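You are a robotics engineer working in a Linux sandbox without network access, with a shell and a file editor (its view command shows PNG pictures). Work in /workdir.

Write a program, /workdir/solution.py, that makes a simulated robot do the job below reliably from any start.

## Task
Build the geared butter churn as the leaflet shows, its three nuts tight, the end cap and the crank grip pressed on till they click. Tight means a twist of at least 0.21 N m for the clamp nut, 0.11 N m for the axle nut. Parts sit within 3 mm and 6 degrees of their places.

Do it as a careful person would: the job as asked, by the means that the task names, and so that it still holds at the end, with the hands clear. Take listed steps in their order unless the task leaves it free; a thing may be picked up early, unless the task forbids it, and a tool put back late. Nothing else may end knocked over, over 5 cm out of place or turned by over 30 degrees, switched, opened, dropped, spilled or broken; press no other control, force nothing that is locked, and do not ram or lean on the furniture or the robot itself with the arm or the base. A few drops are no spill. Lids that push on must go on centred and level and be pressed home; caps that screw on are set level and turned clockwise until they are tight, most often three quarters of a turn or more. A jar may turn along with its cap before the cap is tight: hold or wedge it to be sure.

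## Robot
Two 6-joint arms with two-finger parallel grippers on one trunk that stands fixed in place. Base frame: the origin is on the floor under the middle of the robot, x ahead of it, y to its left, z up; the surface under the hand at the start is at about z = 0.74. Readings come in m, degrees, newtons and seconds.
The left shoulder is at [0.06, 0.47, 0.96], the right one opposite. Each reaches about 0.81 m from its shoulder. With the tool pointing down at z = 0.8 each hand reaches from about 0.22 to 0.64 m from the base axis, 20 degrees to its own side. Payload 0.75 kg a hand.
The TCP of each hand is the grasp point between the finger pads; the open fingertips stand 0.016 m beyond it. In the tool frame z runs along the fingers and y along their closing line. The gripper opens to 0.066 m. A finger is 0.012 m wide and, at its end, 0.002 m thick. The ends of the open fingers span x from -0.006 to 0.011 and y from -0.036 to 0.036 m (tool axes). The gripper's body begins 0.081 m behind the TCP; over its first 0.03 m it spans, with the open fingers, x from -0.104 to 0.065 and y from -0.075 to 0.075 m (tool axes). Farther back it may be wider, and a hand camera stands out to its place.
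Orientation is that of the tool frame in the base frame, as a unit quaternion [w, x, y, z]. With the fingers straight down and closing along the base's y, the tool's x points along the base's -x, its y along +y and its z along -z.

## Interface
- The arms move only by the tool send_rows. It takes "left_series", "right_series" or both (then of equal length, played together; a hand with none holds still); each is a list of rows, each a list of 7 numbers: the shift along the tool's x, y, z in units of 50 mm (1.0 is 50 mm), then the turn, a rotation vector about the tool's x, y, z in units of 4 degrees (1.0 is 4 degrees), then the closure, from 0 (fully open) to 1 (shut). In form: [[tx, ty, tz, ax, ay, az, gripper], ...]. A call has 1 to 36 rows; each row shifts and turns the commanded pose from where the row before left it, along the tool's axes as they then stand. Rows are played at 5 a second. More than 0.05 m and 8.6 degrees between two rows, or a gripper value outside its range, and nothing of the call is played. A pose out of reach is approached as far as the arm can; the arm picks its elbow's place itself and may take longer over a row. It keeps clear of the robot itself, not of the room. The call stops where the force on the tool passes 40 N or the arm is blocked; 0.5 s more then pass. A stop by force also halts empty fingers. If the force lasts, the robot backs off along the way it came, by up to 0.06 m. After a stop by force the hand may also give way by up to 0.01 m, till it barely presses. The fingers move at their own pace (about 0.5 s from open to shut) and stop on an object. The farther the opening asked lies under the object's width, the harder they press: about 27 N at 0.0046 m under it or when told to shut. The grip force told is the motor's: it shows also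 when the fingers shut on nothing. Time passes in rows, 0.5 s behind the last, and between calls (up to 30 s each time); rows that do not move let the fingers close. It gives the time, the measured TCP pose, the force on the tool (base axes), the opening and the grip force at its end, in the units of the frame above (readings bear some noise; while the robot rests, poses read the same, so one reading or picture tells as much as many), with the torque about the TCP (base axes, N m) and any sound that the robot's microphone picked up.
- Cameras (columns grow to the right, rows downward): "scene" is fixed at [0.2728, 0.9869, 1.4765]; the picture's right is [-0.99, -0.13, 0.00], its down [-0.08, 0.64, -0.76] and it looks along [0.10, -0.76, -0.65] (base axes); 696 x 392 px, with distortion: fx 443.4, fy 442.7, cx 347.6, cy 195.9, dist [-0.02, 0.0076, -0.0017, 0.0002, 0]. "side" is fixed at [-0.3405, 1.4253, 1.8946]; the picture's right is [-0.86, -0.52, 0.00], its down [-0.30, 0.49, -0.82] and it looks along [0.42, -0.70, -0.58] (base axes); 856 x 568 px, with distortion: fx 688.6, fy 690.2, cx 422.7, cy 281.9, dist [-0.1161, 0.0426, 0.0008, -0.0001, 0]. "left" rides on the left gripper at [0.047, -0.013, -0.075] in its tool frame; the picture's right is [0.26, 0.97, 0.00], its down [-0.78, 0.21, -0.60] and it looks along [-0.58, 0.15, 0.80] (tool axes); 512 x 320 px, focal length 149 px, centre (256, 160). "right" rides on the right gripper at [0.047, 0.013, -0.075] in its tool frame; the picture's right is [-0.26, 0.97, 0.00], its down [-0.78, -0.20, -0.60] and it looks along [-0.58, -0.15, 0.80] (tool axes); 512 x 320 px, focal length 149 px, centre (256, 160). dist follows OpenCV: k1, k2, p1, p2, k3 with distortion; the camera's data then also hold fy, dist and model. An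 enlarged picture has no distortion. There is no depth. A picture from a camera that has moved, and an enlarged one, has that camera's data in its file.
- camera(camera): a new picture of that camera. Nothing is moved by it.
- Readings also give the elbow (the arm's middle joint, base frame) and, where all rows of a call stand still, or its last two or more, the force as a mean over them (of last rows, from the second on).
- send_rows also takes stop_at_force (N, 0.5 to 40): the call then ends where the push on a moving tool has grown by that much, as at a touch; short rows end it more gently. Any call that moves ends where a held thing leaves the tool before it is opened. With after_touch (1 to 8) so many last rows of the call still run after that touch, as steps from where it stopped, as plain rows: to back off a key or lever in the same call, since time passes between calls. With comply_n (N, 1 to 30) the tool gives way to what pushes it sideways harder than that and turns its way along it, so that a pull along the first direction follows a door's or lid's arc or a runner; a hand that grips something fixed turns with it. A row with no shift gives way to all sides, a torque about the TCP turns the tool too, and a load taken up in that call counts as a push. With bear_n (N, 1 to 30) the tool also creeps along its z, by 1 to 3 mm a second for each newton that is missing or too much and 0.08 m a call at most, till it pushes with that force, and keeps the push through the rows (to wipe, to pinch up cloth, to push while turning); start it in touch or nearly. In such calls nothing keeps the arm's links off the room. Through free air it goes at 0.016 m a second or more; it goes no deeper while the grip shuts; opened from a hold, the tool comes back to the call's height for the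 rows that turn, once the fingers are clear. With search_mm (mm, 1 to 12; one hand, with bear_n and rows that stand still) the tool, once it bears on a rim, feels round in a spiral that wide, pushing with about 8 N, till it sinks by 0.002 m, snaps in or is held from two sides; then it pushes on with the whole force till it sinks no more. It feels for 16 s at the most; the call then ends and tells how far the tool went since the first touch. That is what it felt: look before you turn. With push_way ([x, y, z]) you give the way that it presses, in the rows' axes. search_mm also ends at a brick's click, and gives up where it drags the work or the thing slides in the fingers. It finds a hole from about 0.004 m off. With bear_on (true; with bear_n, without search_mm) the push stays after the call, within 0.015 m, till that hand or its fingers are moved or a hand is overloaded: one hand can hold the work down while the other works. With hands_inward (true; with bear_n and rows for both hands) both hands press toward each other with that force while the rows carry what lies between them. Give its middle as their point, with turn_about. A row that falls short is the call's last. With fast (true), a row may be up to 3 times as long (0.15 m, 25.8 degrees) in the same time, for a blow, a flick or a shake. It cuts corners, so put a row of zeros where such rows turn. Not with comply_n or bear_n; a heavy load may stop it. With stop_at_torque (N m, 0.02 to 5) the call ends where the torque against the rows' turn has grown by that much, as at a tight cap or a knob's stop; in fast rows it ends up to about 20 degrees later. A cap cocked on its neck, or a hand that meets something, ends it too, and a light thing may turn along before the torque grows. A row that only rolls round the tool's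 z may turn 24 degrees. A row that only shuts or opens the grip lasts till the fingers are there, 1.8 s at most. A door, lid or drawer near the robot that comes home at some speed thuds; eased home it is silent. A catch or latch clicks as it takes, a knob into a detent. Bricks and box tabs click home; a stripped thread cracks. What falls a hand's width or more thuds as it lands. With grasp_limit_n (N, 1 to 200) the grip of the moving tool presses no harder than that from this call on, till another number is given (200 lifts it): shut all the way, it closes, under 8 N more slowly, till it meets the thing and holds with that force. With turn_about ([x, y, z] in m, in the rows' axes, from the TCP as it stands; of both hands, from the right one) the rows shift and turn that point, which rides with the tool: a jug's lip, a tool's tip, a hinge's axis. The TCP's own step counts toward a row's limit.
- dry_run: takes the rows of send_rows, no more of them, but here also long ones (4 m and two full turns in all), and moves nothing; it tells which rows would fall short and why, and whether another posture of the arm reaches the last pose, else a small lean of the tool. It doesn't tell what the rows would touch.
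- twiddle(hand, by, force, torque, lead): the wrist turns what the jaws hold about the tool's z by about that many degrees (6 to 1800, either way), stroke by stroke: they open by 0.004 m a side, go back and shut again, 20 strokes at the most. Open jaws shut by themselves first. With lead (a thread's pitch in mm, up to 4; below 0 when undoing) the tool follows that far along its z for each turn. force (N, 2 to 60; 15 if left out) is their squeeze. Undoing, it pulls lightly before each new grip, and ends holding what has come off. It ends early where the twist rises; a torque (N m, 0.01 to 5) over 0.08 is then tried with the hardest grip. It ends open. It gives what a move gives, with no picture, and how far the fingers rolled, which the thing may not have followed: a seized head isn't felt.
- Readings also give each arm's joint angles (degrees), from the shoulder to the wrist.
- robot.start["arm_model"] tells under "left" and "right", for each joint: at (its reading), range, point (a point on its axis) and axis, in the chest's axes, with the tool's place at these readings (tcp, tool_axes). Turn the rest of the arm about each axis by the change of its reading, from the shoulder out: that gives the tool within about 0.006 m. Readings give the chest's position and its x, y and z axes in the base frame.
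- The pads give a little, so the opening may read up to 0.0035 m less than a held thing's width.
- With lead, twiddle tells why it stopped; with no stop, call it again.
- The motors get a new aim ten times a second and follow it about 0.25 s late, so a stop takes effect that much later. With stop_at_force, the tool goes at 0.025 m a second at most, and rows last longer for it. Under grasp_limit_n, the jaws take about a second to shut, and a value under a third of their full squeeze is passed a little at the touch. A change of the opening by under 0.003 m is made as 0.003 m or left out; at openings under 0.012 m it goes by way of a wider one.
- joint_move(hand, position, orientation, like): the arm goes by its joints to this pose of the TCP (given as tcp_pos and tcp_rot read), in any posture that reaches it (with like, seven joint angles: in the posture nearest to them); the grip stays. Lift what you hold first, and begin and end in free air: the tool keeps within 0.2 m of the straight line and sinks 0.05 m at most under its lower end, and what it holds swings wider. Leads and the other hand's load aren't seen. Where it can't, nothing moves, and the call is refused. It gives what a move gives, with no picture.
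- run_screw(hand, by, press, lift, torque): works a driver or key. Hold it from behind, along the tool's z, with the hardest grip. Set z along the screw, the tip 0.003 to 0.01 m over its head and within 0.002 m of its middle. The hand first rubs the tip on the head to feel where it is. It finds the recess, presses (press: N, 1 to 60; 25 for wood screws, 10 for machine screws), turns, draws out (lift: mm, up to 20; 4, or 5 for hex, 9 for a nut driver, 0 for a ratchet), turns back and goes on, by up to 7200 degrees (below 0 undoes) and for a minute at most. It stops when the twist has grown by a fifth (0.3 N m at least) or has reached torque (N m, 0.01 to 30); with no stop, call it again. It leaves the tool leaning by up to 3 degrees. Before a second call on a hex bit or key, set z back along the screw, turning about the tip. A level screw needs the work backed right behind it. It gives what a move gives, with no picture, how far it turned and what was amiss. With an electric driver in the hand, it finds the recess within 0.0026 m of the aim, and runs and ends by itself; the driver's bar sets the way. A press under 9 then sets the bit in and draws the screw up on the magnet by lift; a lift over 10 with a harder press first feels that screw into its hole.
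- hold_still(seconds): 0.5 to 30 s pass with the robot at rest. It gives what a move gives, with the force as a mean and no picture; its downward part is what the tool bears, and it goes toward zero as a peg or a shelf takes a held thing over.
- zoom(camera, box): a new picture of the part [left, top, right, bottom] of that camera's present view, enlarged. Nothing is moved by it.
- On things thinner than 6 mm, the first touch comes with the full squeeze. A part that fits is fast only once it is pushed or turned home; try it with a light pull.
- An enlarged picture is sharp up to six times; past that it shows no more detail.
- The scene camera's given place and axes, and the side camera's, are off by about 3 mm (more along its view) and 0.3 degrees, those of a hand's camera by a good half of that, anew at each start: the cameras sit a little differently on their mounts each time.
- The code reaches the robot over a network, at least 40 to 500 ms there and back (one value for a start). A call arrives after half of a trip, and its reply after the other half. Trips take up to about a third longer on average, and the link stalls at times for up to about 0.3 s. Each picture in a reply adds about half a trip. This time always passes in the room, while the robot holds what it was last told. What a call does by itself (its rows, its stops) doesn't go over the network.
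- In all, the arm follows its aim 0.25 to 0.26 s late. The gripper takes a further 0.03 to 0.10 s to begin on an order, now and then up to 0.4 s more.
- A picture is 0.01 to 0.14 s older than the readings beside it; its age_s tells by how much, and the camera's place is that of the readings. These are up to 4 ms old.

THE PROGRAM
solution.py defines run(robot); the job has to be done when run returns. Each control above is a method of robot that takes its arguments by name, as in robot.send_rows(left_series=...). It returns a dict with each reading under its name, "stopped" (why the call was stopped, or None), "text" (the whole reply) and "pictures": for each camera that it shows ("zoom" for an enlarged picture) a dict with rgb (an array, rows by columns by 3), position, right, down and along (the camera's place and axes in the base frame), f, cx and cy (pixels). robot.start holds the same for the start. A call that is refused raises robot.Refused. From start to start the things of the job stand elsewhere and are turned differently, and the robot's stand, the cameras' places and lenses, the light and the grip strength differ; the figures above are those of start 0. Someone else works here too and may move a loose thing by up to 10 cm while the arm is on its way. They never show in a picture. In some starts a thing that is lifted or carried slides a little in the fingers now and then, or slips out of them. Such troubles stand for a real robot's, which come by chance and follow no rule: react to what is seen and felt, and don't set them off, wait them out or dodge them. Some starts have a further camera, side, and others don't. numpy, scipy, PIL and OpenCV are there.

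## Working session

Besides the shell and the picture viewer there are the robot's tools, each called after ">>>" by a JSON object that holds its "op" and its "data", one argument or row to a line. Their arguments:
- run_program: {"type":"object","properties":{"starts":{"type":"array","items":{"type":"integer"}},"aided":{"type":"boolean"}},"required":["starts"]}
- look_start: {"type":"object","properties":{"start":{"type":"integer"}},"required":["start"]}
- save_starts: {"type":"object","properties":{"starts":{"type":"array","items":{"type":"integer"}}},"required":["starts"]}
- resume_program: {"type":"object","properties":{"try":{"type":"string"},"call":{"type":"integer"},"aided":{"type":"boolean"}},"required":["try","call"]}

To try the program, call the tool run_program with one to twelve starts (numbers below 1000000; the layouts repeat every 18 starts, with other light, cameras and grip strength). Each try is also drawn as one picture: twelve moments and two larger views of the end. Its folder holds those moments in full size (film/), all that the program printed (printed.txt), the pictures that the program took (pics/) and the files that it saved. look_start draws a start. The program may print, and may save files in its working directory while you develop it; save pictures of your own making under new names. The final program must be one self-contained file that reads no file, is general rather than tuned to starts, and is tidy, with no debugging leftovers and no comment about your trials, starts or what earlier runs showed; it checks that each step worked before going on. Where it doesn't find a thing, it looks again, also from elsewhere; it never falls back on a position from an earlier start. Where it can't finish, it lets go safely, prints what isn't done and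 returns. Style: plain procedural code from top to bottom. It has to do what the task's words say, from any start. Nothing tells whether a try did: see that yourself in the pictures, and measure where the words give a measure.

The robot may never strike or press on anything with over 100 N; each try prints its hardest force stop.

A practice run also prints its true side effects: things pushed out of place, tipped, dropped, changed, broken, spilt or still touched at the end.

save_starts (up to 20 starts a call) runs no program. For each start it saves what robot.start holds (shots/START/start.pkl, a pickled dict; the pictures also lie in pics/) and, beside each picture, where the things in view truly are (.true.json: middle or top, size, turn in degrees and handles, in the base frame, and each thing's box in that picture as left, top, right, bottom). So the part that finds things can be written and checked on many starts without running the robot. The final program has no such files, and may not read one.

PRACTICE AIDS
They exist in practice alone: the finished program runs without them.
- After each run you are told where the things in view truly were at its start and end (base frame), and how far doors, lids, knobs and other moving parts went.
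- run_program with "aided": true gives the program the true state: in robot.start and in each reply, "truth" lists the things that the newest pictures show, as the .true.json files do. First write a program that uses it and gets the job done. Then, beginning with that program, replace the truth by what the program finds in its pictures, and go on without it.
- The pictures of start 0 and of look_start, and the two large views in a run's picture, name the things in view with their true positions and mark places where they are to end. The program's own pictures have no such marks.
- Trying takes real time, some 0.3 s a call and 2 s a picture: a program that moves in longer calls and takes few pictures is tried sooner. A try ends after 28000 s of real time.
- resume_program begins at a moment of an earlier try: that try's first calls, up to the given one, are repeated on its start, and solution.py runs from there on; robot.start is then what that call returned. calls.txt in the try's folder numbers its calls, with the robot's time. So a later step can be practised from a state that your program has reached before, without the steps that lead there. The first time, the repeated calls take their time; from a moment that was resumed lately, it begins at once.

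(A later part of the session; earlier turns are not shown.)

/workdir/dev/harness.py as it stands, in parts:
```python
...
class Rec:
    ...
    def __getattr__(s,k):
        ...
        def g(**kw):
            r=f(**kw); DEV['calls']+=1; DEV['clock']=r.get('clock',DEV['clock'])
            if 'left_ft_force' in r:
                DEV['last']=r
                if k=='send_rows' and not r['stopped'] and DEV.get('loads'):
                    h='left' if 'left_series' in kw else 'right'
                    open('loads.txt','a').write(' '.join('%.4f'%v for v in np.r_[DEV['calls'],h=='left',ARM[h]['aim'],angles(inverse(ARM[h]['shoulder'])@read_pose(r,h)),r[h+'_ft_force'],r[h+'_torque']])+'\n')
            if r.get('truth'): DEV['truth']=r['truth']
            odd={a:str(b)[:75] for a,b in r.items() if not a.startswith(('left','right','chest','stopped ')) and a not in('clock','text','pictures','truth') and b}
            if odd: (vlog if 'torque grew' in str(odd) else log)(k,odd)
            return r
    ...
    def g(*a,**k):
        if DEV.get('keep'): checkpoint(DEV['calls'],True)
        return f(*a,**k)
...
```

>>> {"op": "run_program", "data": {
  "starts": [19,20,21],
  "aided": true
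}}

```text
start 19: the program ran to its end; ended at 1775 s after 1583 calls; force stops 0; side effects: none; picture: runs/033_start19/film.png
truly, at the start (base frame, m): churn stand middle [0.568, 0.074, 0.814], turned -91.0 degrees; churn jar middle [0.543, 0.241, 0.795], turned -84.0 degrees; churn paddle middle [0.65, 0.438, 0.816], turned 60.0 degrees; seal ring middle [0.371, 0.239, 0.746], turned -112.0 degrees; gear plate middle [0.559, -0.162, 0.771], turned -63.0 degrees; shaft bush middle [0.53, 0.46, 0.748], turned 180.0 degrees; small gear middle [0.396, -0.321, 0.749], turned -39.0 degrees; large gear middle [0.348, -0.062, 0.754], turned 109.0 degrees; clamp nut middle [0.429, 0.139, 0.748], turned 13.0 degrees; clamp nut middle [0.411, 0.051, 0.748], turned -166.0 degrees; axle nut middle [0.507, -0.308, 0.748], turned 65.0 degrees; end cap middle [0.535, 0.377, 0.747], turned 42.0 degrees; crank grip middle [0.401, -0.425, 0.751], turned 51.0 degrees
truly, at the end (base frame, m): churn stand middle [0.55, 0.305, 0.814], turned -93.0 degrees; churn jar middle [0.549, 0.305, 0.809], turned -92.0 degrees; churn paddle middle [0.55, 0.306, 0.836], turned 28.0 degrees; seal ring middle [0.55, 0.305, 0.862], turned -123.0 degrees; gear plate middle [0.543, 0.305, 0.892], turned 87.0 degrees; shaft bush middle [0.534, 0.564, 0.748], turned 160.0 degrees; small gear middle [0.396, -0.321, 0.749], turned -39.0 degrees; large gear middle [0.348, -0.062, 0.754], turned 109.0 degrees; clamp nut middle [0.553, 0.377, 0.882], turned 79.0 degrees; clamp nut middle [0.547, 0.233, 0.882], turned -147.0 degrees; axle nut middle [0.507, -0.308, 0.748], turned 65.0 degrees; end cap middle [0.572, 0.501, 0.747], turned 61.0 degrees; crank grip middle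 [0.401, -0.425, 0.751], turned 51.0 degrees
ssing ['clamp nut 1']
[1363 1545s] scan side missing ['clamp nut 1']
[1373 1554s] scan left missing ['clamp nut 1']
[1374 1554s] scan scene missing ['clamp nut 1']
[1376 1554s] scan side missing ['clamp nut 1']
[1387 1569s] scan right missing ['clamp nut 1']
[1388 1569s] scan scene missing ['clamp nut 1']
[1389 1569s] scan side missing ['clamp nut 1']
[1402 1584s] scan left missing ['clamp nut 1']
[1403 1584s] scan scene missing ['clamp nut 1']
[1405 1584s] scan side missing ['clamp nut 1']
[1418 1602s] scan right missing ['clamp nut 1']
[1419 1602s] scan scene missing ['clamp nut 1']
[1420 1602s] scan side missing ['clamp nut 1']
[1434 1620s] scan left missing ['clamp nut 1']
Setback: the clamp nut 1 isn't to be seen
[1434 1620s] RECOVER
[1437 1628s] scan scene missing ['clamp nut 1']
[1439 1628s] scan side missing ['clamp nut 1']
[1452 1634s] scan left missing ['clamp nut 1']
[1453 1634s] scan scene missing ['clamp nut 1']
[1455 1634s] scan side missing ['clamp nut 1']
[1465 1652s] scan right missing ['clamp nut 1']
[1466 1652s] scan scene missing ['clamp nut 1']
[1467 1652s] scan side missing ['clamp nut 1']
[1481 1665s] scan left missing ['clamp nut 1']
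[1482 1665s] scan scene missing ['clamp nut 1']
[1484 1665s] scan side missing ['clamp nut 1']
[1496 1678s] scan left missing ['clamp nut 1']
[1497 1678s] scan scene missing ['clamp nut 1']
[1498 1678s] scan side missing ['clamp nut 1']
[1504 1687s] scan right missing ['clamp nut 1']
[1505 1687s] scan scene missing ['clamp nut 1']
[1506 1687s] scan side missing ['clamp nut 1']
[1519 1697s] scan left missing ['clamp nut 1']
[1520 1697s] scan scene missing ['clamp nut 1']
[1522 1697s] scan side missing ['clamp nut 1']
[1533 1713s] scan right missing ['clamp nut 1']
[1534 1713s] scan scene missing ['clamp nut 1']
[1535 1713s] scan side missing ['clamp nut 1']
[1548 1728s] scan left missing ['clamp nut 1']
[1549 1728s] scan scene missing ['clamp nut 1']
[1551 1728s] scan side missing ['clamp nut 1']
[1564 1745s] scan right missing ['clamp nut 1']
[1565 1745s] scan scene missing ['clamp nut 1']
[1566 1745s] scan side missing ['clamp nut 1']
[1580 1762s] scan left missing ['clamp nut 1']
Setback: the clamp nut 1 isn't to be seen
Not done: the first clamp nut tight
Not done: the second clamp nut tight
Not done: the bush in the plate
Not done: the small gear on the shaft
Not done: the end cap clicked on
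Not done: the large gear on the axle
Not done: the axle nut on and tight
Not done: the crank grip clicked on

start 20: the program ran to its end; ended at 1920 s after 1724 calls; force stops 0; side effects: none; picture: runs/033_start20/film.png
truly, at the start (base frame, m): churn stand middle [0.444, 0.188, 0.814], turned 86.0 degrees; churn jar middle [0.66, 0.293, 0.795], turned -86.0 degrees; churn paddle middle [0.386, 0.534, 0.816], turned -48.0 degrees; seal ring middle [0.41, 0.393, 0.746], turned -87.0 degrees; gear plate middle [0.46, -0.035, 0.771], turned -99.0 degrees; shaft bush middle [0.316, 0.158, 0.748], turned 41.0 degrees; small gear middle [0.311, 0.082, 0.749], turned -93.0 degrees; large gear middle [0.287, -0.061, 0.754], turned -178.0 degrees; clamp nut middle [0.566, 0.047, 0.748], turned -6.0 degrees; clamp nut middle [0.624, 0.118, 0.748], turned -112.0 degrees; axle nut middle [0.458, -0.25, 0.748], turned 89.0 degrees; end cap middle [0.606, 0.443, 0.747], turned 135.0 degrees; crank grip middle [0.475, -0.192, 0.751], turned 78.0 degrees
truly, at the end (base frame, m): churn stand middle [0.466, 0.196, 0.814], turned 70.0 degrees; churn jar middle [0.466, 0.196, 0.809], turned -89.0 degrees; churn paddle middle [0.467, 0.196, 0.836], turned -109.0 degrees; seal ring middle [0.466, 0.196, 0.862], turned -156.0 degrees; gear plate middle [0.459, 0.198, 0.892], turned 70.0 degrees; shaft bush middle [0.501, 0.46, 0.748], turned 82.0 degrees; small gear middle [0.311, 0.082, 0.749], turned -93.0 degrees; large gear middle [0.287, -0.061, 0.754], turned -178.0 degrees; clamp nut middle [0.49, 0.264, 0.882], turned -76.0 degrees; clamp nut middle [0.442, 0.128, 0.882], turned 159.0 degrees; axle nut middle [0.458, -0.25, 0.748], turned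 89.0 degrees; end cap middle [0.606, 0.443, 0.747], turned 135.0 degrees; crank grip middle [0.475, -0.192, 0.751], turned 78.0 degrees
p nut 2']
[1494 1662s] scan scene missing ['clamp nut 2']
[1497 1662s] scan side missing ['clamp nut 2']
[1503 1676s] scan left missing ['clamp nut 2']
[1506 1676s] scan scene missing ['clamp nut 2']
[1509 1676s] scan side missing ['clamp nut 2']
[1515 1694s] scan right missing ['clamp nut 2']
[1517 1694s] scan scene missing ['clamp nut 2']
[1518 1694s] scan side missing ['clamp nut 2']
[1533 1709s] scan left missing ['clamp nut 2']
[1536 1709s] scan scene missing ['clamp nut 2']
[1539 1709s] scan side missing ['clamp nut 2']
[1554 1729s] scan right missing ['clamp nut 2']
[1557 1729s] scan scene missing ['clamp nut 2']
[1558 1729s] scan side missing ['clamp nut 2']
[1564 1748s] scan left missing ['clamp nut 2']
Setback: the clamp nut 2 isn't to be seen
[1564 1748s] RECOVER
[1569 1751s] scan scene missing ['clamp nut 2']
[1572 1751s] scan side missing ['clamp nut 2']
[1585 1762s] scan left missing ['clamp nut 2']
[1588 1762s] scan scene missing ['clamp nut 2']
[1591 1762s] scan side missing ['clamp nut 2']
[1603 1782s] scan right missing ['clamp nut 2']
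[1606 1782s] scan scene missing ['clamp nut 2']
[1607 1782s] scan side missing ['clamp nut 2']
[1623 1797s] scan left missing ['clamp nut 2']
[1626 1797s] scan scene missing ['clamp nut 2']
[1629 1797s] scan side missing ['clamp nut 2']
[1635 1813s] scan left missing ['clamp nut 2']
[1638 1813s] scan scene missing ['clamp nut 2']
[1641 1813s] scan side missing ['clamp nut 2']
[1646 1825s] scan right missing ['clamp nut 2']
[1649 1825s] scan scene missing ['clamp nut 2']
[1652 1825s] scan side missing ['clamp nut 2']
[1658 1839s] scan left missing ['clamp nut 2']
[1661 1839s] scan scene missing ['clamp nut 2']
[1664 1839s] scan side missing ['clamp nut 2']
[1672 1857s] scan right missing ['clamp nut 2']
[1674 1857s] scan scene missing ['clamp nut 2']
[1675 1857s] scan side missing ['clamp nut 2']
[1690 1873s] scan left missing ['clamp nut 2']
[1693 1873s] scan scene missing ['clamp nut 2']
[1696 1873s] scan side missing ['clamp nut 2']
[1711 1893s] scan right missing ['clamp nut 2']
[1714 1893s] scan scene missing ['clamp nut 2']
[1715 1893s] scan side missing ['clamp nut 2']
[1721 1911s] scan left missing ['clamp nut 2']
Setback: the clamp nut 2 isn't to be seen
Not done: the second clamp nut tight
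Not done: the bush in the plate
Not done: the small gear on the shaft
Not done: the end cap clicked on
Not done: the large gear on the axle
Not done: the axle nut on and tight
Not done: the crank grip clicked on

start 21: the program ran to its end; ended at 1504 s after 919 calls; force stops 3, the hardest at 68 N; side effects: none; picture: runs/033_start21/film.png
truly, at the start (base frame, m): churn stand middle [0.426, 0.159, 0.814], turned -91.0 degrees; churn jar middle [0.514, 0.381, 0.795], turned -151.0 degrees; churn paddle middle [0.551, 0.596, 0.816], turned 15.0 degrees; seal ring middle [0.328, 0.398, 0.746], turned 24.0 degrees; gear plate middle [0.505, -0.041, 0.771], turned -2.0 degrees; shaft bush middle [0.235, 0.243, 0.748], turned -166.0 degrees; small gear middle [0.302, -0.048, 0.749], turned 124.0 degrees; large gear middle [0.53, -0.249, 0.754], turned -78.0 degrees; clamp nut middle [0.324, 0.196, 0.748], turned -59.0 degrees; clamp nut middle [0.544, 0.157, 0.748], turned -35.0 degrees; axle nut middle [0.304, 0.141, 0.748], turned 174.0 degrees; end cap middle [0.352, 0.569, 0.747], turned -57.0 degrees; crank grip middle [0.286, -0.146, 0.751], turned 11.0 degrees
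truly, at the end (base frame, m): churn stand middle [0.426, 0.159, 0.814], turned -91.0 degrees; churn jar middle [0.425, 0.159, 0.809], turned -161.0 degrees; churn paddle middle [0.426, 0.159, 0.836], turned -36.0 degrees; seal ring middle [0.425, 0.159, 0.862], turned -7.0 degrees; gear plate middle [0.419, 0.159, 0.892], turned 88.0 degrees; shaft bush middle [0.427, 0.159, 0.876], turned 163.0 degrees; small gear middle [0.426, 0.159, 0.893], turned 147.0 degrees; large gear middle [0.577, 0.375, 0.754], turned -146.0 degrees; clamp nut middle [0.424, 0.087, 0.882], turned -126.0 degrees; clamp nut middle [0.427, 0.231, 0.882], turned -131.0 degrees; axle nut middle [0.395, 0.48, 0.748], turned -128.0 degrees; end cap middle [0.427, 0.159, 0.912], turned -121.0 degrees; crank grip middle [0.286, -0.146, 0.751], turned 11.0 degrees
est at 68 N'}
[884 1443s] send_rows {'stops so far': '3, the hardest at 68 N'}
[885 1445s] send_rows {'stops so far': '3, the hardest at 68 N'}
[886 1447s] send_rows {'stops so far': '3, the hardest at 68 N'}
[887 1447s] took left large gear tilt 20 in hand [ 1.6  0.2  1.5 -0.3  0.6  0.1] w20.9
[888 1452s] send_rows {'stops so far': '3, the hardest at 68 N'}
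[890 1455s] send_rows {'stops so far': '3, the hardest at 68 N'}
[891 1456s] send_rows {'stops so far': '3, the hardest at 68 N'}
[892 1457s] send_rows {'stops so far': '3, the hardest at 68 N'}
[893 1459s] send_rows {'stops so far': '3, the hardest at 68 N'}
[894 1460s] send_rows {'stops so far': '3, the hardest at 68 N'}
[895 1462s] send_rows {'stops so far': '3, the hardest at 68 N'}
[896 1464s] send_rows {'stops so far': '3, the hardest at 68 N'}
[897 1464s] set down large gear [ 3.1  0.9 -0.   0.  -0.  -1.3] [583. 381.] err [ 5.  1. -0.] yaw -141/-141 tilt 0/0
[898 1466s] send_rows {'stops so far': '3, the hardest at 68 N'}
[899 1471s] send_rows {'stops so far': '3, the hardest at 68 N'}
[902 1474s] send_rows {'stops so far': '3, the hardest at 68 N'}
[904 1477s] send_rows {'stops so far': '3, the hardest at 68 N'}
[905 1478s] send_rows {'stops so far': '3, the hardest at 68 N'}
[906 1480s] send_rows {'stops so far': '3, the hardest at 68 N'}
[907 1481s] send_rows {'stops so far': '3, the hardest at 68 N'}
[908 1482s] send_rows {'stops so far': '3, the hardest at 68 N'}
[909 1484s] send_rows {'stops so far': '3, the hardest at 68 N'}
[910 1485s] send_rows {'stops so far': '3, the hardest at 68 N'}
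[911 1487s] send_rows {'stops so far': '3, the hardest at 68 N'}
[912 1487s] took left large gear tilt 1 in hand [ 0.4  0.1 -0.9 -0.1  0.1 -0. ] w21.1
[913 1491s] send_rows {'stopped': 'stopped in row 5 (left hand): the held thing left the tool; the commanded p', 'stops so far': '3, the hardest at 68 N'}
Setback: stopped in row 5 (left hand): the held thing left the tool; the commanded pose is now the measured one
[914 1492s] send_rows {'stops so far': '3, the hardest at 68 N'}
[915 1494s] send_rows {'stops so far': '3, the hardest at 68 N'}
[916 1496s] send_rows {'stops so far': '3, the hardest at 68 N'}
[917 1498s] send_rows {'stops so far': '3, the hardest at 68 N'}
[918 1503s] send_rows {'stops so far': '3, the hardest at 68 N'}
[919 1504s] send_rows {'stops so far': '3, the hardest at 68 N'}
Not done: the large gear on the axle
Not done: the axle nut on and tight
Not done: the crank grip clicked on
```

```bash
cd /workdir; sed -i "s/a not in('clock','text','pictures','truth')/a not in('clock','text','pictures','truth','stops so far')/" dev/harness.py
cat > dev/p.sh <<'E'
#!/bin/bash
# p.sh RUN_start : condensed log
grep -v "send_rows {'stops so far': [^,]*, [^,]*}$\|\] scan " /workdir/runs/$1/printed.txt | sed "s/, 'stops so far.*//; s/ T\[[^]]*\]//; s/ g[0-9]*$//; s/\[ */[/g; s/  */ /g" | cut -c1-${2:-170}
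E
chmod +x dev/p.sh; dev/p.sh 033_start19 | head -75
```

```text
[50 40s] surveyed []
[50 40s] STEP 0 real 55
Setback: the jar isn't where it was
[54 55s] RECOVER
[72 78s] took left jar tilt -2 in hand [0.7 -0.8 -1. 0.3 -0.6 -0.1] w3.6
[80 89s] set down jar [2.1 -1.7 0. -0. -0. 0. ] [402. 478.] err [-8. 11. 0.] yaw 20/-63 tilt 0/0
[92 103s] took left end cap tilt 0 in hand [1.5 -0.2 0.7 0.4 -1. 0. ] w14.8
[100 113s] set down end cap [2.6 -0.2 0. -0. -0. 0.4] [563. 520.] err [-9. 19. 1.] yaw 20/61 tilt 0/0
[117 131s] took left bush tilt -10 in hand [0.4 -0.1 -1.4 0.5 -0.2 0.1] w22.0
[126 141s] set down bush [3.1 -1. 0. -0. -0. -0.8] [523. 579.] err [-11. 15. 0.] yaw -19/160 tilt 0/0
[162 183s] dragged 100 255 mm [3.8 -18.2 0.2 0. -0. 1.4] [533. 311.] err [-4. 15. -3.] yaw 99/-82 tilt 0/0
[162 183s] STEP 1 jar real 204
[177 199s] took left jar tilt -1 in hand [0.5 -0.5 1. 0.1 -0.8 -0.6] w3.2
[194 218s] lower jar from 12.0 [-0.8 1. -0.4 0.1 0.2 -0. ] F[-8.3, 5.1, -1.2] w3.2
[198 222s] seated jar [0.3 0.1 -0.3] 0.1 deg err [-2. 14. -3.] yaw 0/-82 tilt 0/0
[198 222s] STEP 2 paddle real 250
[215 241s] took left paddle tilt 9 in hand [-0.1 0.2 0. -0.1 -0. -0.1] w6.8
[239 266s] lower paddle from 40.0 [2. -0.4 1. -0. -0.6 -0. ] F[-1.8, 1.5, 4.5] w6.8
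[243 270s] seated paddle [0.3 0. 0.2] 0.3 deg err [-4. 15. -3.] yaw 40/39 tilt 0/0
[243 270s] STEP 3 seal ring real 295
[258 287s] took left seal ring tilt 0 in hand [-0.3 0.4 0.8 0.1 -0.2 0.3] w8.0
[274 303s] lower seal ring from 8.0 [0.6 0.2 0.6 -0.1 0. -0.1] F[7.6, -1.8, 4.1] w8.0
[278 307s] seated seal ring [0.1 0. 0.2] 0.2 deg err [-3. 15. -2.] yaw -0/-112 tilt 0/0
[278 307s] STEP 4 gear plate real 334
[298 335s] took right gear plate tilt 30 in hand [-1.7 -0.5 0.3 -0.5 0.4 -0.9] w21.2
[306 347s] set down gear plate [1.1 -1.4 0. -0. 0. 0.2] [301. 119.] err [-14. 17. 1.] yaw -82/-84 tilt 0/0
[319 369s] took left gear plate tilt -1 in hand [-0.2 0.1 -0.8 0.1 -0.4 -0.1] w21.2
[337 398s] lower gear plate from 19.0 [-0.7 0.3 -0.3 -0.1 0.5 0.3] F[5.4, -0.6, 4.3] w21.2
[341 402s] seated gear plate [-0.1 0.1 -0. ] 0.2 deg err [-4. 14. -2.] yaw 99/98 tilt 0/0
[341 402s] STEP 5 clamp nut 1 2.5 real 429
[357 423s] took left clamp nut 1 tilt 0 in hand [0.5 0. -1.7 -0.2 0.4 -0.3] w27.2
[374 442s] lower clamp nut 1 from 13.0 [-0.5 0. 9.3 0.1 0.4 0. ] F[2.5, -0.1, 1.3] w26.8
[378 446s] seated clamp nut 1 [0. 0.1 8. ] 0.2 deg err [-4. 13. -1.] yaw 40/51 tilt 0/0
[429 539s] run down clamp nut 1 2.5
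[431 542s] STEP 6 clamp nut 2 1.2 real 634
[443 557s] took left clamp nut 2 tilt -1 in hand [0.9 0. -0.3 -0.5 0.9 -1.3] w26.8
[459 575s] lower clamp nut 2 from 13.0 [-0. -0.2 9.1 0.1 0.4 -0.3] F[8.9, -4.8, 2.8] w26.0
[463 579s] seated clamp nut 2 [0. 0.1 8.2] 0.2 deg err [-2. 12. -1.] yaw 19/-140 tilt 0/0
[528 693s] run down clamp nut 2 1.2
[530 696s] STEP 7 clamp nut 1 real 887
[540 714s] run down clamp nut 1 1.1
6 7 9 7 7 11 5 10 9 [570 750s] seated clamp nut 1 [-0.1 -0.4 1.1] 0.2 deg LOST err [-30. 2. -1.] yaw 39/79 tilt 0/0
Setback: the clamp nut 1 isn't seen on its thread
[570 750s] RECOVER
Setback: the clamp nut 1 isn't to be seen
[714 893s] RECOVER
Setback: the clamp nut 1 isn't to be seen
[858 1040s] RECOVER
Setback: the clamp nut 1 isn't to be seen
[1003 1186s] RECOVER
Setback: the clamp nut 1 isn't to be seen
[1147 1331s] RECOVER
Setback: the clamp nut 1 isn't to be seen
[1292 1477s] RECOVER
Setback: the clamp nut 1 isn't to be seen
[1434 1620s] RECOVER
Setback: the clamp nut 1 isn't to be seen
Not done: the first clamp nut tight
Not done: the second clamp nut tight
Not done: the bush in the plate
Not done: the small gear on the shaft
Not done: the end cap clicked on
Not done: the large gear on the axle
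Not done: the axle nut on and tight
Not done: the crank grip clicked on
```

```bash
cd /workdir; dev/p.sh 033_start21 | grep -v "^Not"
```

```text
[53 69s] surveyed []
[53 69s] STEP 0 real 82
[67 101s] took left clamp nut 1 tilt 0 in hand [0.4 -0. -0.4 -0.2 0.1 0.1] w26.5
[77 117s] set down clamp nut 1 [-0.1 -0.6 -0. 0. 0. 0. ] [340. 19.] err [4. -1. -0.] yaw -41/-101 tilt 0/0
[90 139s] took left clamp nut 2 tilt 9 in hand [-0.4 0. 0.5 -0.3 -0.1 -0.8] w26.7
[99 156s] set down clamp nut 2 [2.6 -0.2 -0. -0. 0. 0.2] [463. 520.] err [5. -0. -0.] yaw 43/1 tilt 0/0
[115 182s] took left axle nut tilt 1 in hand [0.2 0.1 -0.9 -0.5 0.3 0.2] w23.7
[124 198s] set down axle nut [-0.5 -1.3 -0. -0. 0. -0.7] [399. 479.] err [4. -1. -0.] yaw 168/-128 tilt 0/0
[124 198s] STEP 1 jar real 202
Setback: the jar isn't where it was
[127 204s] RECOVER
[145 230s] took left jar tilt -2 in hand [1. -1.2 -0.5 0.5 -0.5 -0.1] w3.3
[160 253s] lower jar from 12.0 [-1.2 1.2 -1. 0.1 0.1 0.1] F[1.0, -1.9, 1.5] w3.1
[164 258s] seated jar [-0.8 -0.5 -0.3] 0.1 deg err [6. -2. -3.] yaw -12/-160 tilt 0/0
[164 258s] STEP 2 paddle real 268
[178 280s] took left paddle tilt -1 in hand [-0.8 -0.8 -1.1 0.4 -0.3 0.2] w6.7
[202 316s] lower paddle from 40.0 [0.9 -0.7 1.3 -0.3 0.2 0.1] F[1.1, -1.4, 10.4] w6.7
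[206 321s] seated paddle [0.3 0.1 0.1] 0.2 deg err [6. -2. -3.] yaw -34/-34 tilt 0/0
[206 321s] STEP 3 seal ring real 324
[218 340s] took left seal ring tilt 0 in hand [0.1 0.4 1.2 0.1 -0.2 -0.1] w8.1
[234 365s] lower seal ring from 8.0 [-0.5 1.9 0.1 1. -0.4 -0.9] F[-1.0, -1.7, 2.0] w8.2
[238 370s] seated seal ring [-0.5 0.7 0.2] 0.1 deg err [7. -2. -3.] yaw -32/-7 tilt 0/0
[238 370s] STEP 4 gear plate real 383
[258 400s] took left gear plate tilt 19 in hand [-0.3 0.1 -0.9 -0.2 -0.7 0.6] w21.1
[281 437s] lower gear plate from 19.0 [-0.3 -0.3 0.8 -0.2 0. 0.3] F[0.7, -0.8, 5.7] w21.1
[285 442s] seated gear plate [0.3 -0.1 0. ] 0.2 deg err [5. -2. -2.] yaw 89/88 tilt 0/0
[285 442s] STEP 5 clamp nut 1 2.5 real 470
[297 464s] took left clamp nut 1 tilt -1 in hand [0.4 0.1 0.4 -0.6 -0.2 -0.5] w26.6
[313 486s] lower clamp nut 1 from 13.0 [-0.4 0.4 9.3 0.4 -0.2 -0.1] F[2.1, -0.6, 7.7] w26.5
[317 491s] seated clamp nut 1 [0.1 -0.3 8.5] 0.2 deg err [7. -2. -1.] yaw -31/-90 tilt 0/0
[367 601s] run down clamp nut 1 2.5
[369 604s] STEP 6 clamp nut 2 1.2 real 699
[383 629s] took left clamp nut 2 tilt 0 in hand [-0.4 0. 0.9 0.1 -0.2 -0.5] w26.0
[399 652s] lower clamp nut 2 from 13.0 [-0.5 0.4 8.4 -0.3 0.1 0. ] F[0.4, -0.6, 8.7] w25.8
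[403 657s] seated clamp nut 2 [-0.2 -0.4 8.1] 0.2 deg err [6. -1. -1.] yaw 8/-33 tilt 0/0
[465 793s] run down clamp nut 2 1.8
[467 796s] STEP 7 clamp nut 1 real 990
[480 825s] run down clamp nut 1 1.4
9 7 8 12 10 8 11 8 14 25 30 27 28 35 28 34 27 32 36 34 36 32 40 38 36 40 34 36 39 35 40 30 32 32 30 42 42 [540 901s] seated clamp nut 1 [0.3 0. 1.4] 0.3 deg err [7. -2. -
[540 901s] STEP 8 clamp nut 2 real 1183
[552 921s] run down clamp nut 2 1.3
9 11 14 7 7 5 10 4 7 32 33 29 20 14 45 51 [582 959s] seated clamp nut 2 [0.4 -0. 1.3] 0.2 deg err [7. -2. -1.] yaw 9/-131 tilt 0/0
[582 959s] STEP 9 bush real 1265
[594 978s] took left bush tilt -10 in hand [0.2 -0. -0.5 -0.1 -0.4 -0.5] w22.8
[620 1020s] lower bush from 43.0 [0.5 0.3 0.9 0.2 -0. -0.4] F[-1.6, -0.5, 9.7] w22.8
[624 1024s] seated bush [0.1 0.4 0.6] 0.2 deg err [7. -2. -2.] yaw -32/163 tilt 0/0
[624 1024s] STEP 10 small gear real 1379
[636 1043s] took left small gear tilt 0 in hand [-0.4 0.1 -0.5 -0. -0.2 -0.1] w16.8
[658 1075s] lower small gear from 27.0 [0.1 -0.3 0.7 -0. -0.2 -0.2] F[2.5, -0.7, 8.2] w16.8
[662 1080s] seated small gear [0.1 -0.4 0. ] 0.1 deg err [7. -1. -2.] yaw 55/145 tilt 0/0
[662 1080s] STEP 11 end cap real 1456
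[676 1103s] took left end cap tilt 0 in hand [0. -0.1 0.6 -0.4 -1.1 -0. ] w14.6
[694 1132s] lower end cap from 7.0 [-0.2 -0.5 2.6 0. 0.1 -0.3] F[4.7, -3.4, 11.2] w14.6
[706 1150s] send_rows {'heard': 'snap'}
[706 1150s] lower end cap from 2.6 [-0.5 -0.1 2.1 0.1 0.1 -0.5] F[3.4, -2.8, 11.1] w14.6
[718 1164s] lower end cap from 2.1 [-0.8 0.1 0.5 0.1 0.1 0. ] F[-8.1, 5.4, 2.4] w14.6
[722 1168s] seated end cap [-0.1 -0.4 0.3] 0.2 deg err [6. -1. -1.] yaw -55/-113 tilt 0/0
[723 1168s] STEP 12 large gear real 1674
[736 1194s] took right large gear tilt -1 in hand [0.2 0. 1.4 -0.3 -0.3 -0.1] w21.0
[746 1211s] set down large gear [2.4 0.4 -0. 0. 0. 0.9] [322. 0.] err [14. 0. -0.] yaw -37/-50 tilt 0/0
Setback: the large gear lies otherwise than it seemed
[751 1227s] RECOVER
[766 1253s] took left large gear tilt -1 in hand [-0.4 0.2 0.3 -0.2 -0.2 0.2] w20.9
Setback: the place for the large gear isn't seen
[770 1260s] RECOVER
[773 1268s] send_rows {'stopped': 'stopped in row 8 (left hand): the force on the tool passed its limit at 68 '
Setback: stopped in row 8 (left hand): the force on the tool passed its limit at 68 N (the readings are from after the stop); the commanded pose is now the measured one
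[773 1268s] RECOVER
[777 1274s] send_rows {'stopped': 'stopped in row 7 (left hand): the force on the tool passed its limit at 59 '
Setback: stopped in row 7 (left hand): the force on the tool passed its limit at 59 N (the readings are from after the stop); the commanded pose is now the measured one
[777 1274s] RECOVER
[781 1281s] send_rows {'stopped': 'stopped in row 7 (left hand): the force on the tool passed its limit at 52 '
Setback: stopped in row 7 (left hand): the force on the tool passed its limit at 52 N (the readings are from after the stop); the commanded pose is now the measured one
[781 1281s] RECOVER
Setback: the large gear isn't where it was set down
[794 1301s] RECOVER
[829 1355s] took left large gear tilt -1 in hand [0.3 0. 0.5 0.2 -0.2 0.1] w20.9
[851 1389s] lower large gear from 40.0 [1.1 -1. -0.8 -0.3 -0.3 -0.1] F[3.5, -2.2, -1.3] w20.9
[853 1392s] send_rows {'heard': 'thud'
[868 1416s] seated large gear [0. -0. 0.] 0.0 deg LOST err [-152. -48. 141.] yaw 7/160 tilt 0/0
Setback: the large gear doesn't sit as it should
[868 1416s] RECOVER
[887 1447s] took left large gear tilt 20 in hand [1.6 0.2 1.5 -0.3 0.6 0.1] w20.9
[897 1464s] set down large gear [3.1 0.9 -0. 0. -0. -1.3] [583. 381.] err [5. 1. -0.] yaw -141/-141 tilt 0/0
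[912 1487s] took left large gear tilt 1 in hand [0.4 0.1 -0.9 -0.1 0.1 -0. ] w21.1
[913 1491s] send_rows {'stopped': 'stopped in row 5 (left hand): the held thing left the tool; the commanded p'
Setback: stopped in row 5 (left hand): the held thing left the tool; the commanded pose is now the measured one
```

```bash
cd /workdir; cat dev/ov.py; awk -F'[][ ]' '$2>=528 && $2<=570' runs/033_start19/v.txt | grep " o[0-9]" | cut -c1-130; awk -F'[][ ]' '$2>=50 && $2<=56' runs/033_start19/v.txt | grep " o[0-9]" | cut -c1-130;  awk -F'[][ ]' '($2>=124 && $2<=135) || ($2>=746 && $2<=770)' runs/033_start21/v.txt | grep " o[0-9]" | cut -c1-130
```

```text
import sys; sys.path.insert(0,'/workdir/dev')
import os,glob,numpy as np
from PIL import Image
from lib0 import sheet
d=glob.glob('/workdir/runs/%s*'%sys.argv[1])[0]
ims=[np.array(Image.open('%s/o%03d.jpg'%(d,int(k))).resize((512,320))) for k in sys.argv[2:]]
if os.path.exists('/tmp/a.png'): os.remove('/tmp/a.png')
sheet(ims,'/tmp/a.png',3 if len(ims)>4 else 2)
[533 703s]  o147 left gear plate m0.68 n1336 z2.0 d [-0.8 -0.9  1.4 -0.3  0.  -0. ] s3
[535 704s]  o148 left clamp nut 1 m0.54 n1935 z6.0 d [ 0.7  0.  -0.3  0.   0.1 -1.1] s3
[537 706s]  o149 left clamp nut 1 m0.51 n2212 z6.0 d [ 0.2  0.1  0.   0.  -0.1 -0.4] s1
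[554 728s]  o150 left clamp nut 1 m0.06 n1969 z4.8 d [-1.8 -0.6 -0.9 -0.   0.   0. ] s4
[557 732s]  o151 left clamp nut 1 m0.05 n1773 z5.2 d [ 2.1  0.1  0.7  0.  -0.1  0. ] s4
[560 737s]  o152 left stand m0.12 n1096 z3.3 d [ 2.3  3.7 -0.5  0.4 -0.2  0.2] s8
[561 737s]  o153 left clamp nut 1 m0.04 n1468 z6.0 d [-1.4  0.8 -1.   0.   0.1  0. ] s3
[562 737s]  o154 left clamp nut 1 m0.06 n1133 z4.7 d [-2.6  0.7 -1.   0.   0.2  0. ] s6
[564 742s]  o155 left stand m0.00 n228 z2.4 d [-0. -0. -0. -0.  0. -0.] s0
[565 742s]  o156 left clamp nut 1 m0.05 n1503 z6.0 d [-1.1 -1.6 -0.7 -0.1  0.1 -0. ] s3
[566 742s]  o157 left clamp nut 1 m0.06 n1145 z4.6 d [ 1.3  2.   1.   0.1 -0.1 -0. ] s5
[568 750s]  o158 left stand m0.07 n1145 z2.3 d [ 0.3  2.3 -0.6  0.3 -0.   0.1] s2
[569 750s]  o159 left clamp nut 1 m0.08 n1482 z6.0 d [-2.4 -1.  -0.7 -0.1  0.1  0.1] s6
[570 750s]  o160 left clamp nut 1 m0.10 n1144 z4.6 d [-2.4 -0.9 -0.4 -0.1  0.1 -0. ] s5
[54 55s]  o44 left jar m0.05 n2099 z2.2 d [-3.1 -1.1 -3.   0.1  0.1  0. ] s2
[124 198s]  o58 left axle nut m0.56 n1246 z4.2 d [ 0.  -0.5 -0.3 -0.1  0.  -0.7] s0
[127 204s]  o59 left jar m0.10 n2085 z2.2 d [ 0.3  0.2 -0.1  0.1 -0.2  0. ] s1
[135 217s]  o62 left jar m0.59 n2055 z2.2 d [ 1.4 -2.  -0.6 -0.2 -0.  -0.4] s3
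[746 1211s]  o195 right large gear m0.63 n1900 z2.5 d [-1.  -0.4 -1.8  0.1  0.3  1.1] s3
[750 1227s]  o196 left large gear m0.69 n2093 z2.7 d [-6.6 -2.3 -1.2 -0.1  0.1  0.2] s14
[757 1241s]  o197 left large gear m0.70 n2240 z2.8 d [-1.4 -0.3 -0.9 -0.  -0.   0. ] s3
[760 1244s]  o198 left large gear m0.70 n2986 z3.3 d [-0.1  0.2 -0.1 -0.   0.   0. ] s0
[766 1253s]  o199 left large gear m0.73 n2134 z2.4 d [ 0.8  0.  -0.1 -0.  -0.1 -0.2] s1
[768 1260s]  o200 left large gear m0.16 n2122 z2.4 d [-0.1  0.  -0.   0.1 -0.1 -0. ] s1
[769 1260s]  o201 left small gear m0.00 n0 z6.0 d [0. 0. 0. 0. 0. 0.] s250
[770 1260s]  o202 left gear plate m0.41 n456 z3.2 d [ 0.  -0.1  0.3 -0.   0.   0. ] s0
```

```bash
cd /workdir; wc -l src/*; ls runs | tail -8
```

```text
   90 src/a_geo.py
  154 src/b_shapes.py
  236 src/c_fit.py
  142 src/d_belief.py
  225 src/e_move.py
  108 src/f_look.py
  225 src/g_find.py
  325 src/h_plan.py
  152 src/i_handle.py
  299 src/j_mount.py
   84 src/k_main.py
 2040 total
031_start19
031_start20
032_start19
032_start20
032_start21
033_start19
033_start20
033_start21
```

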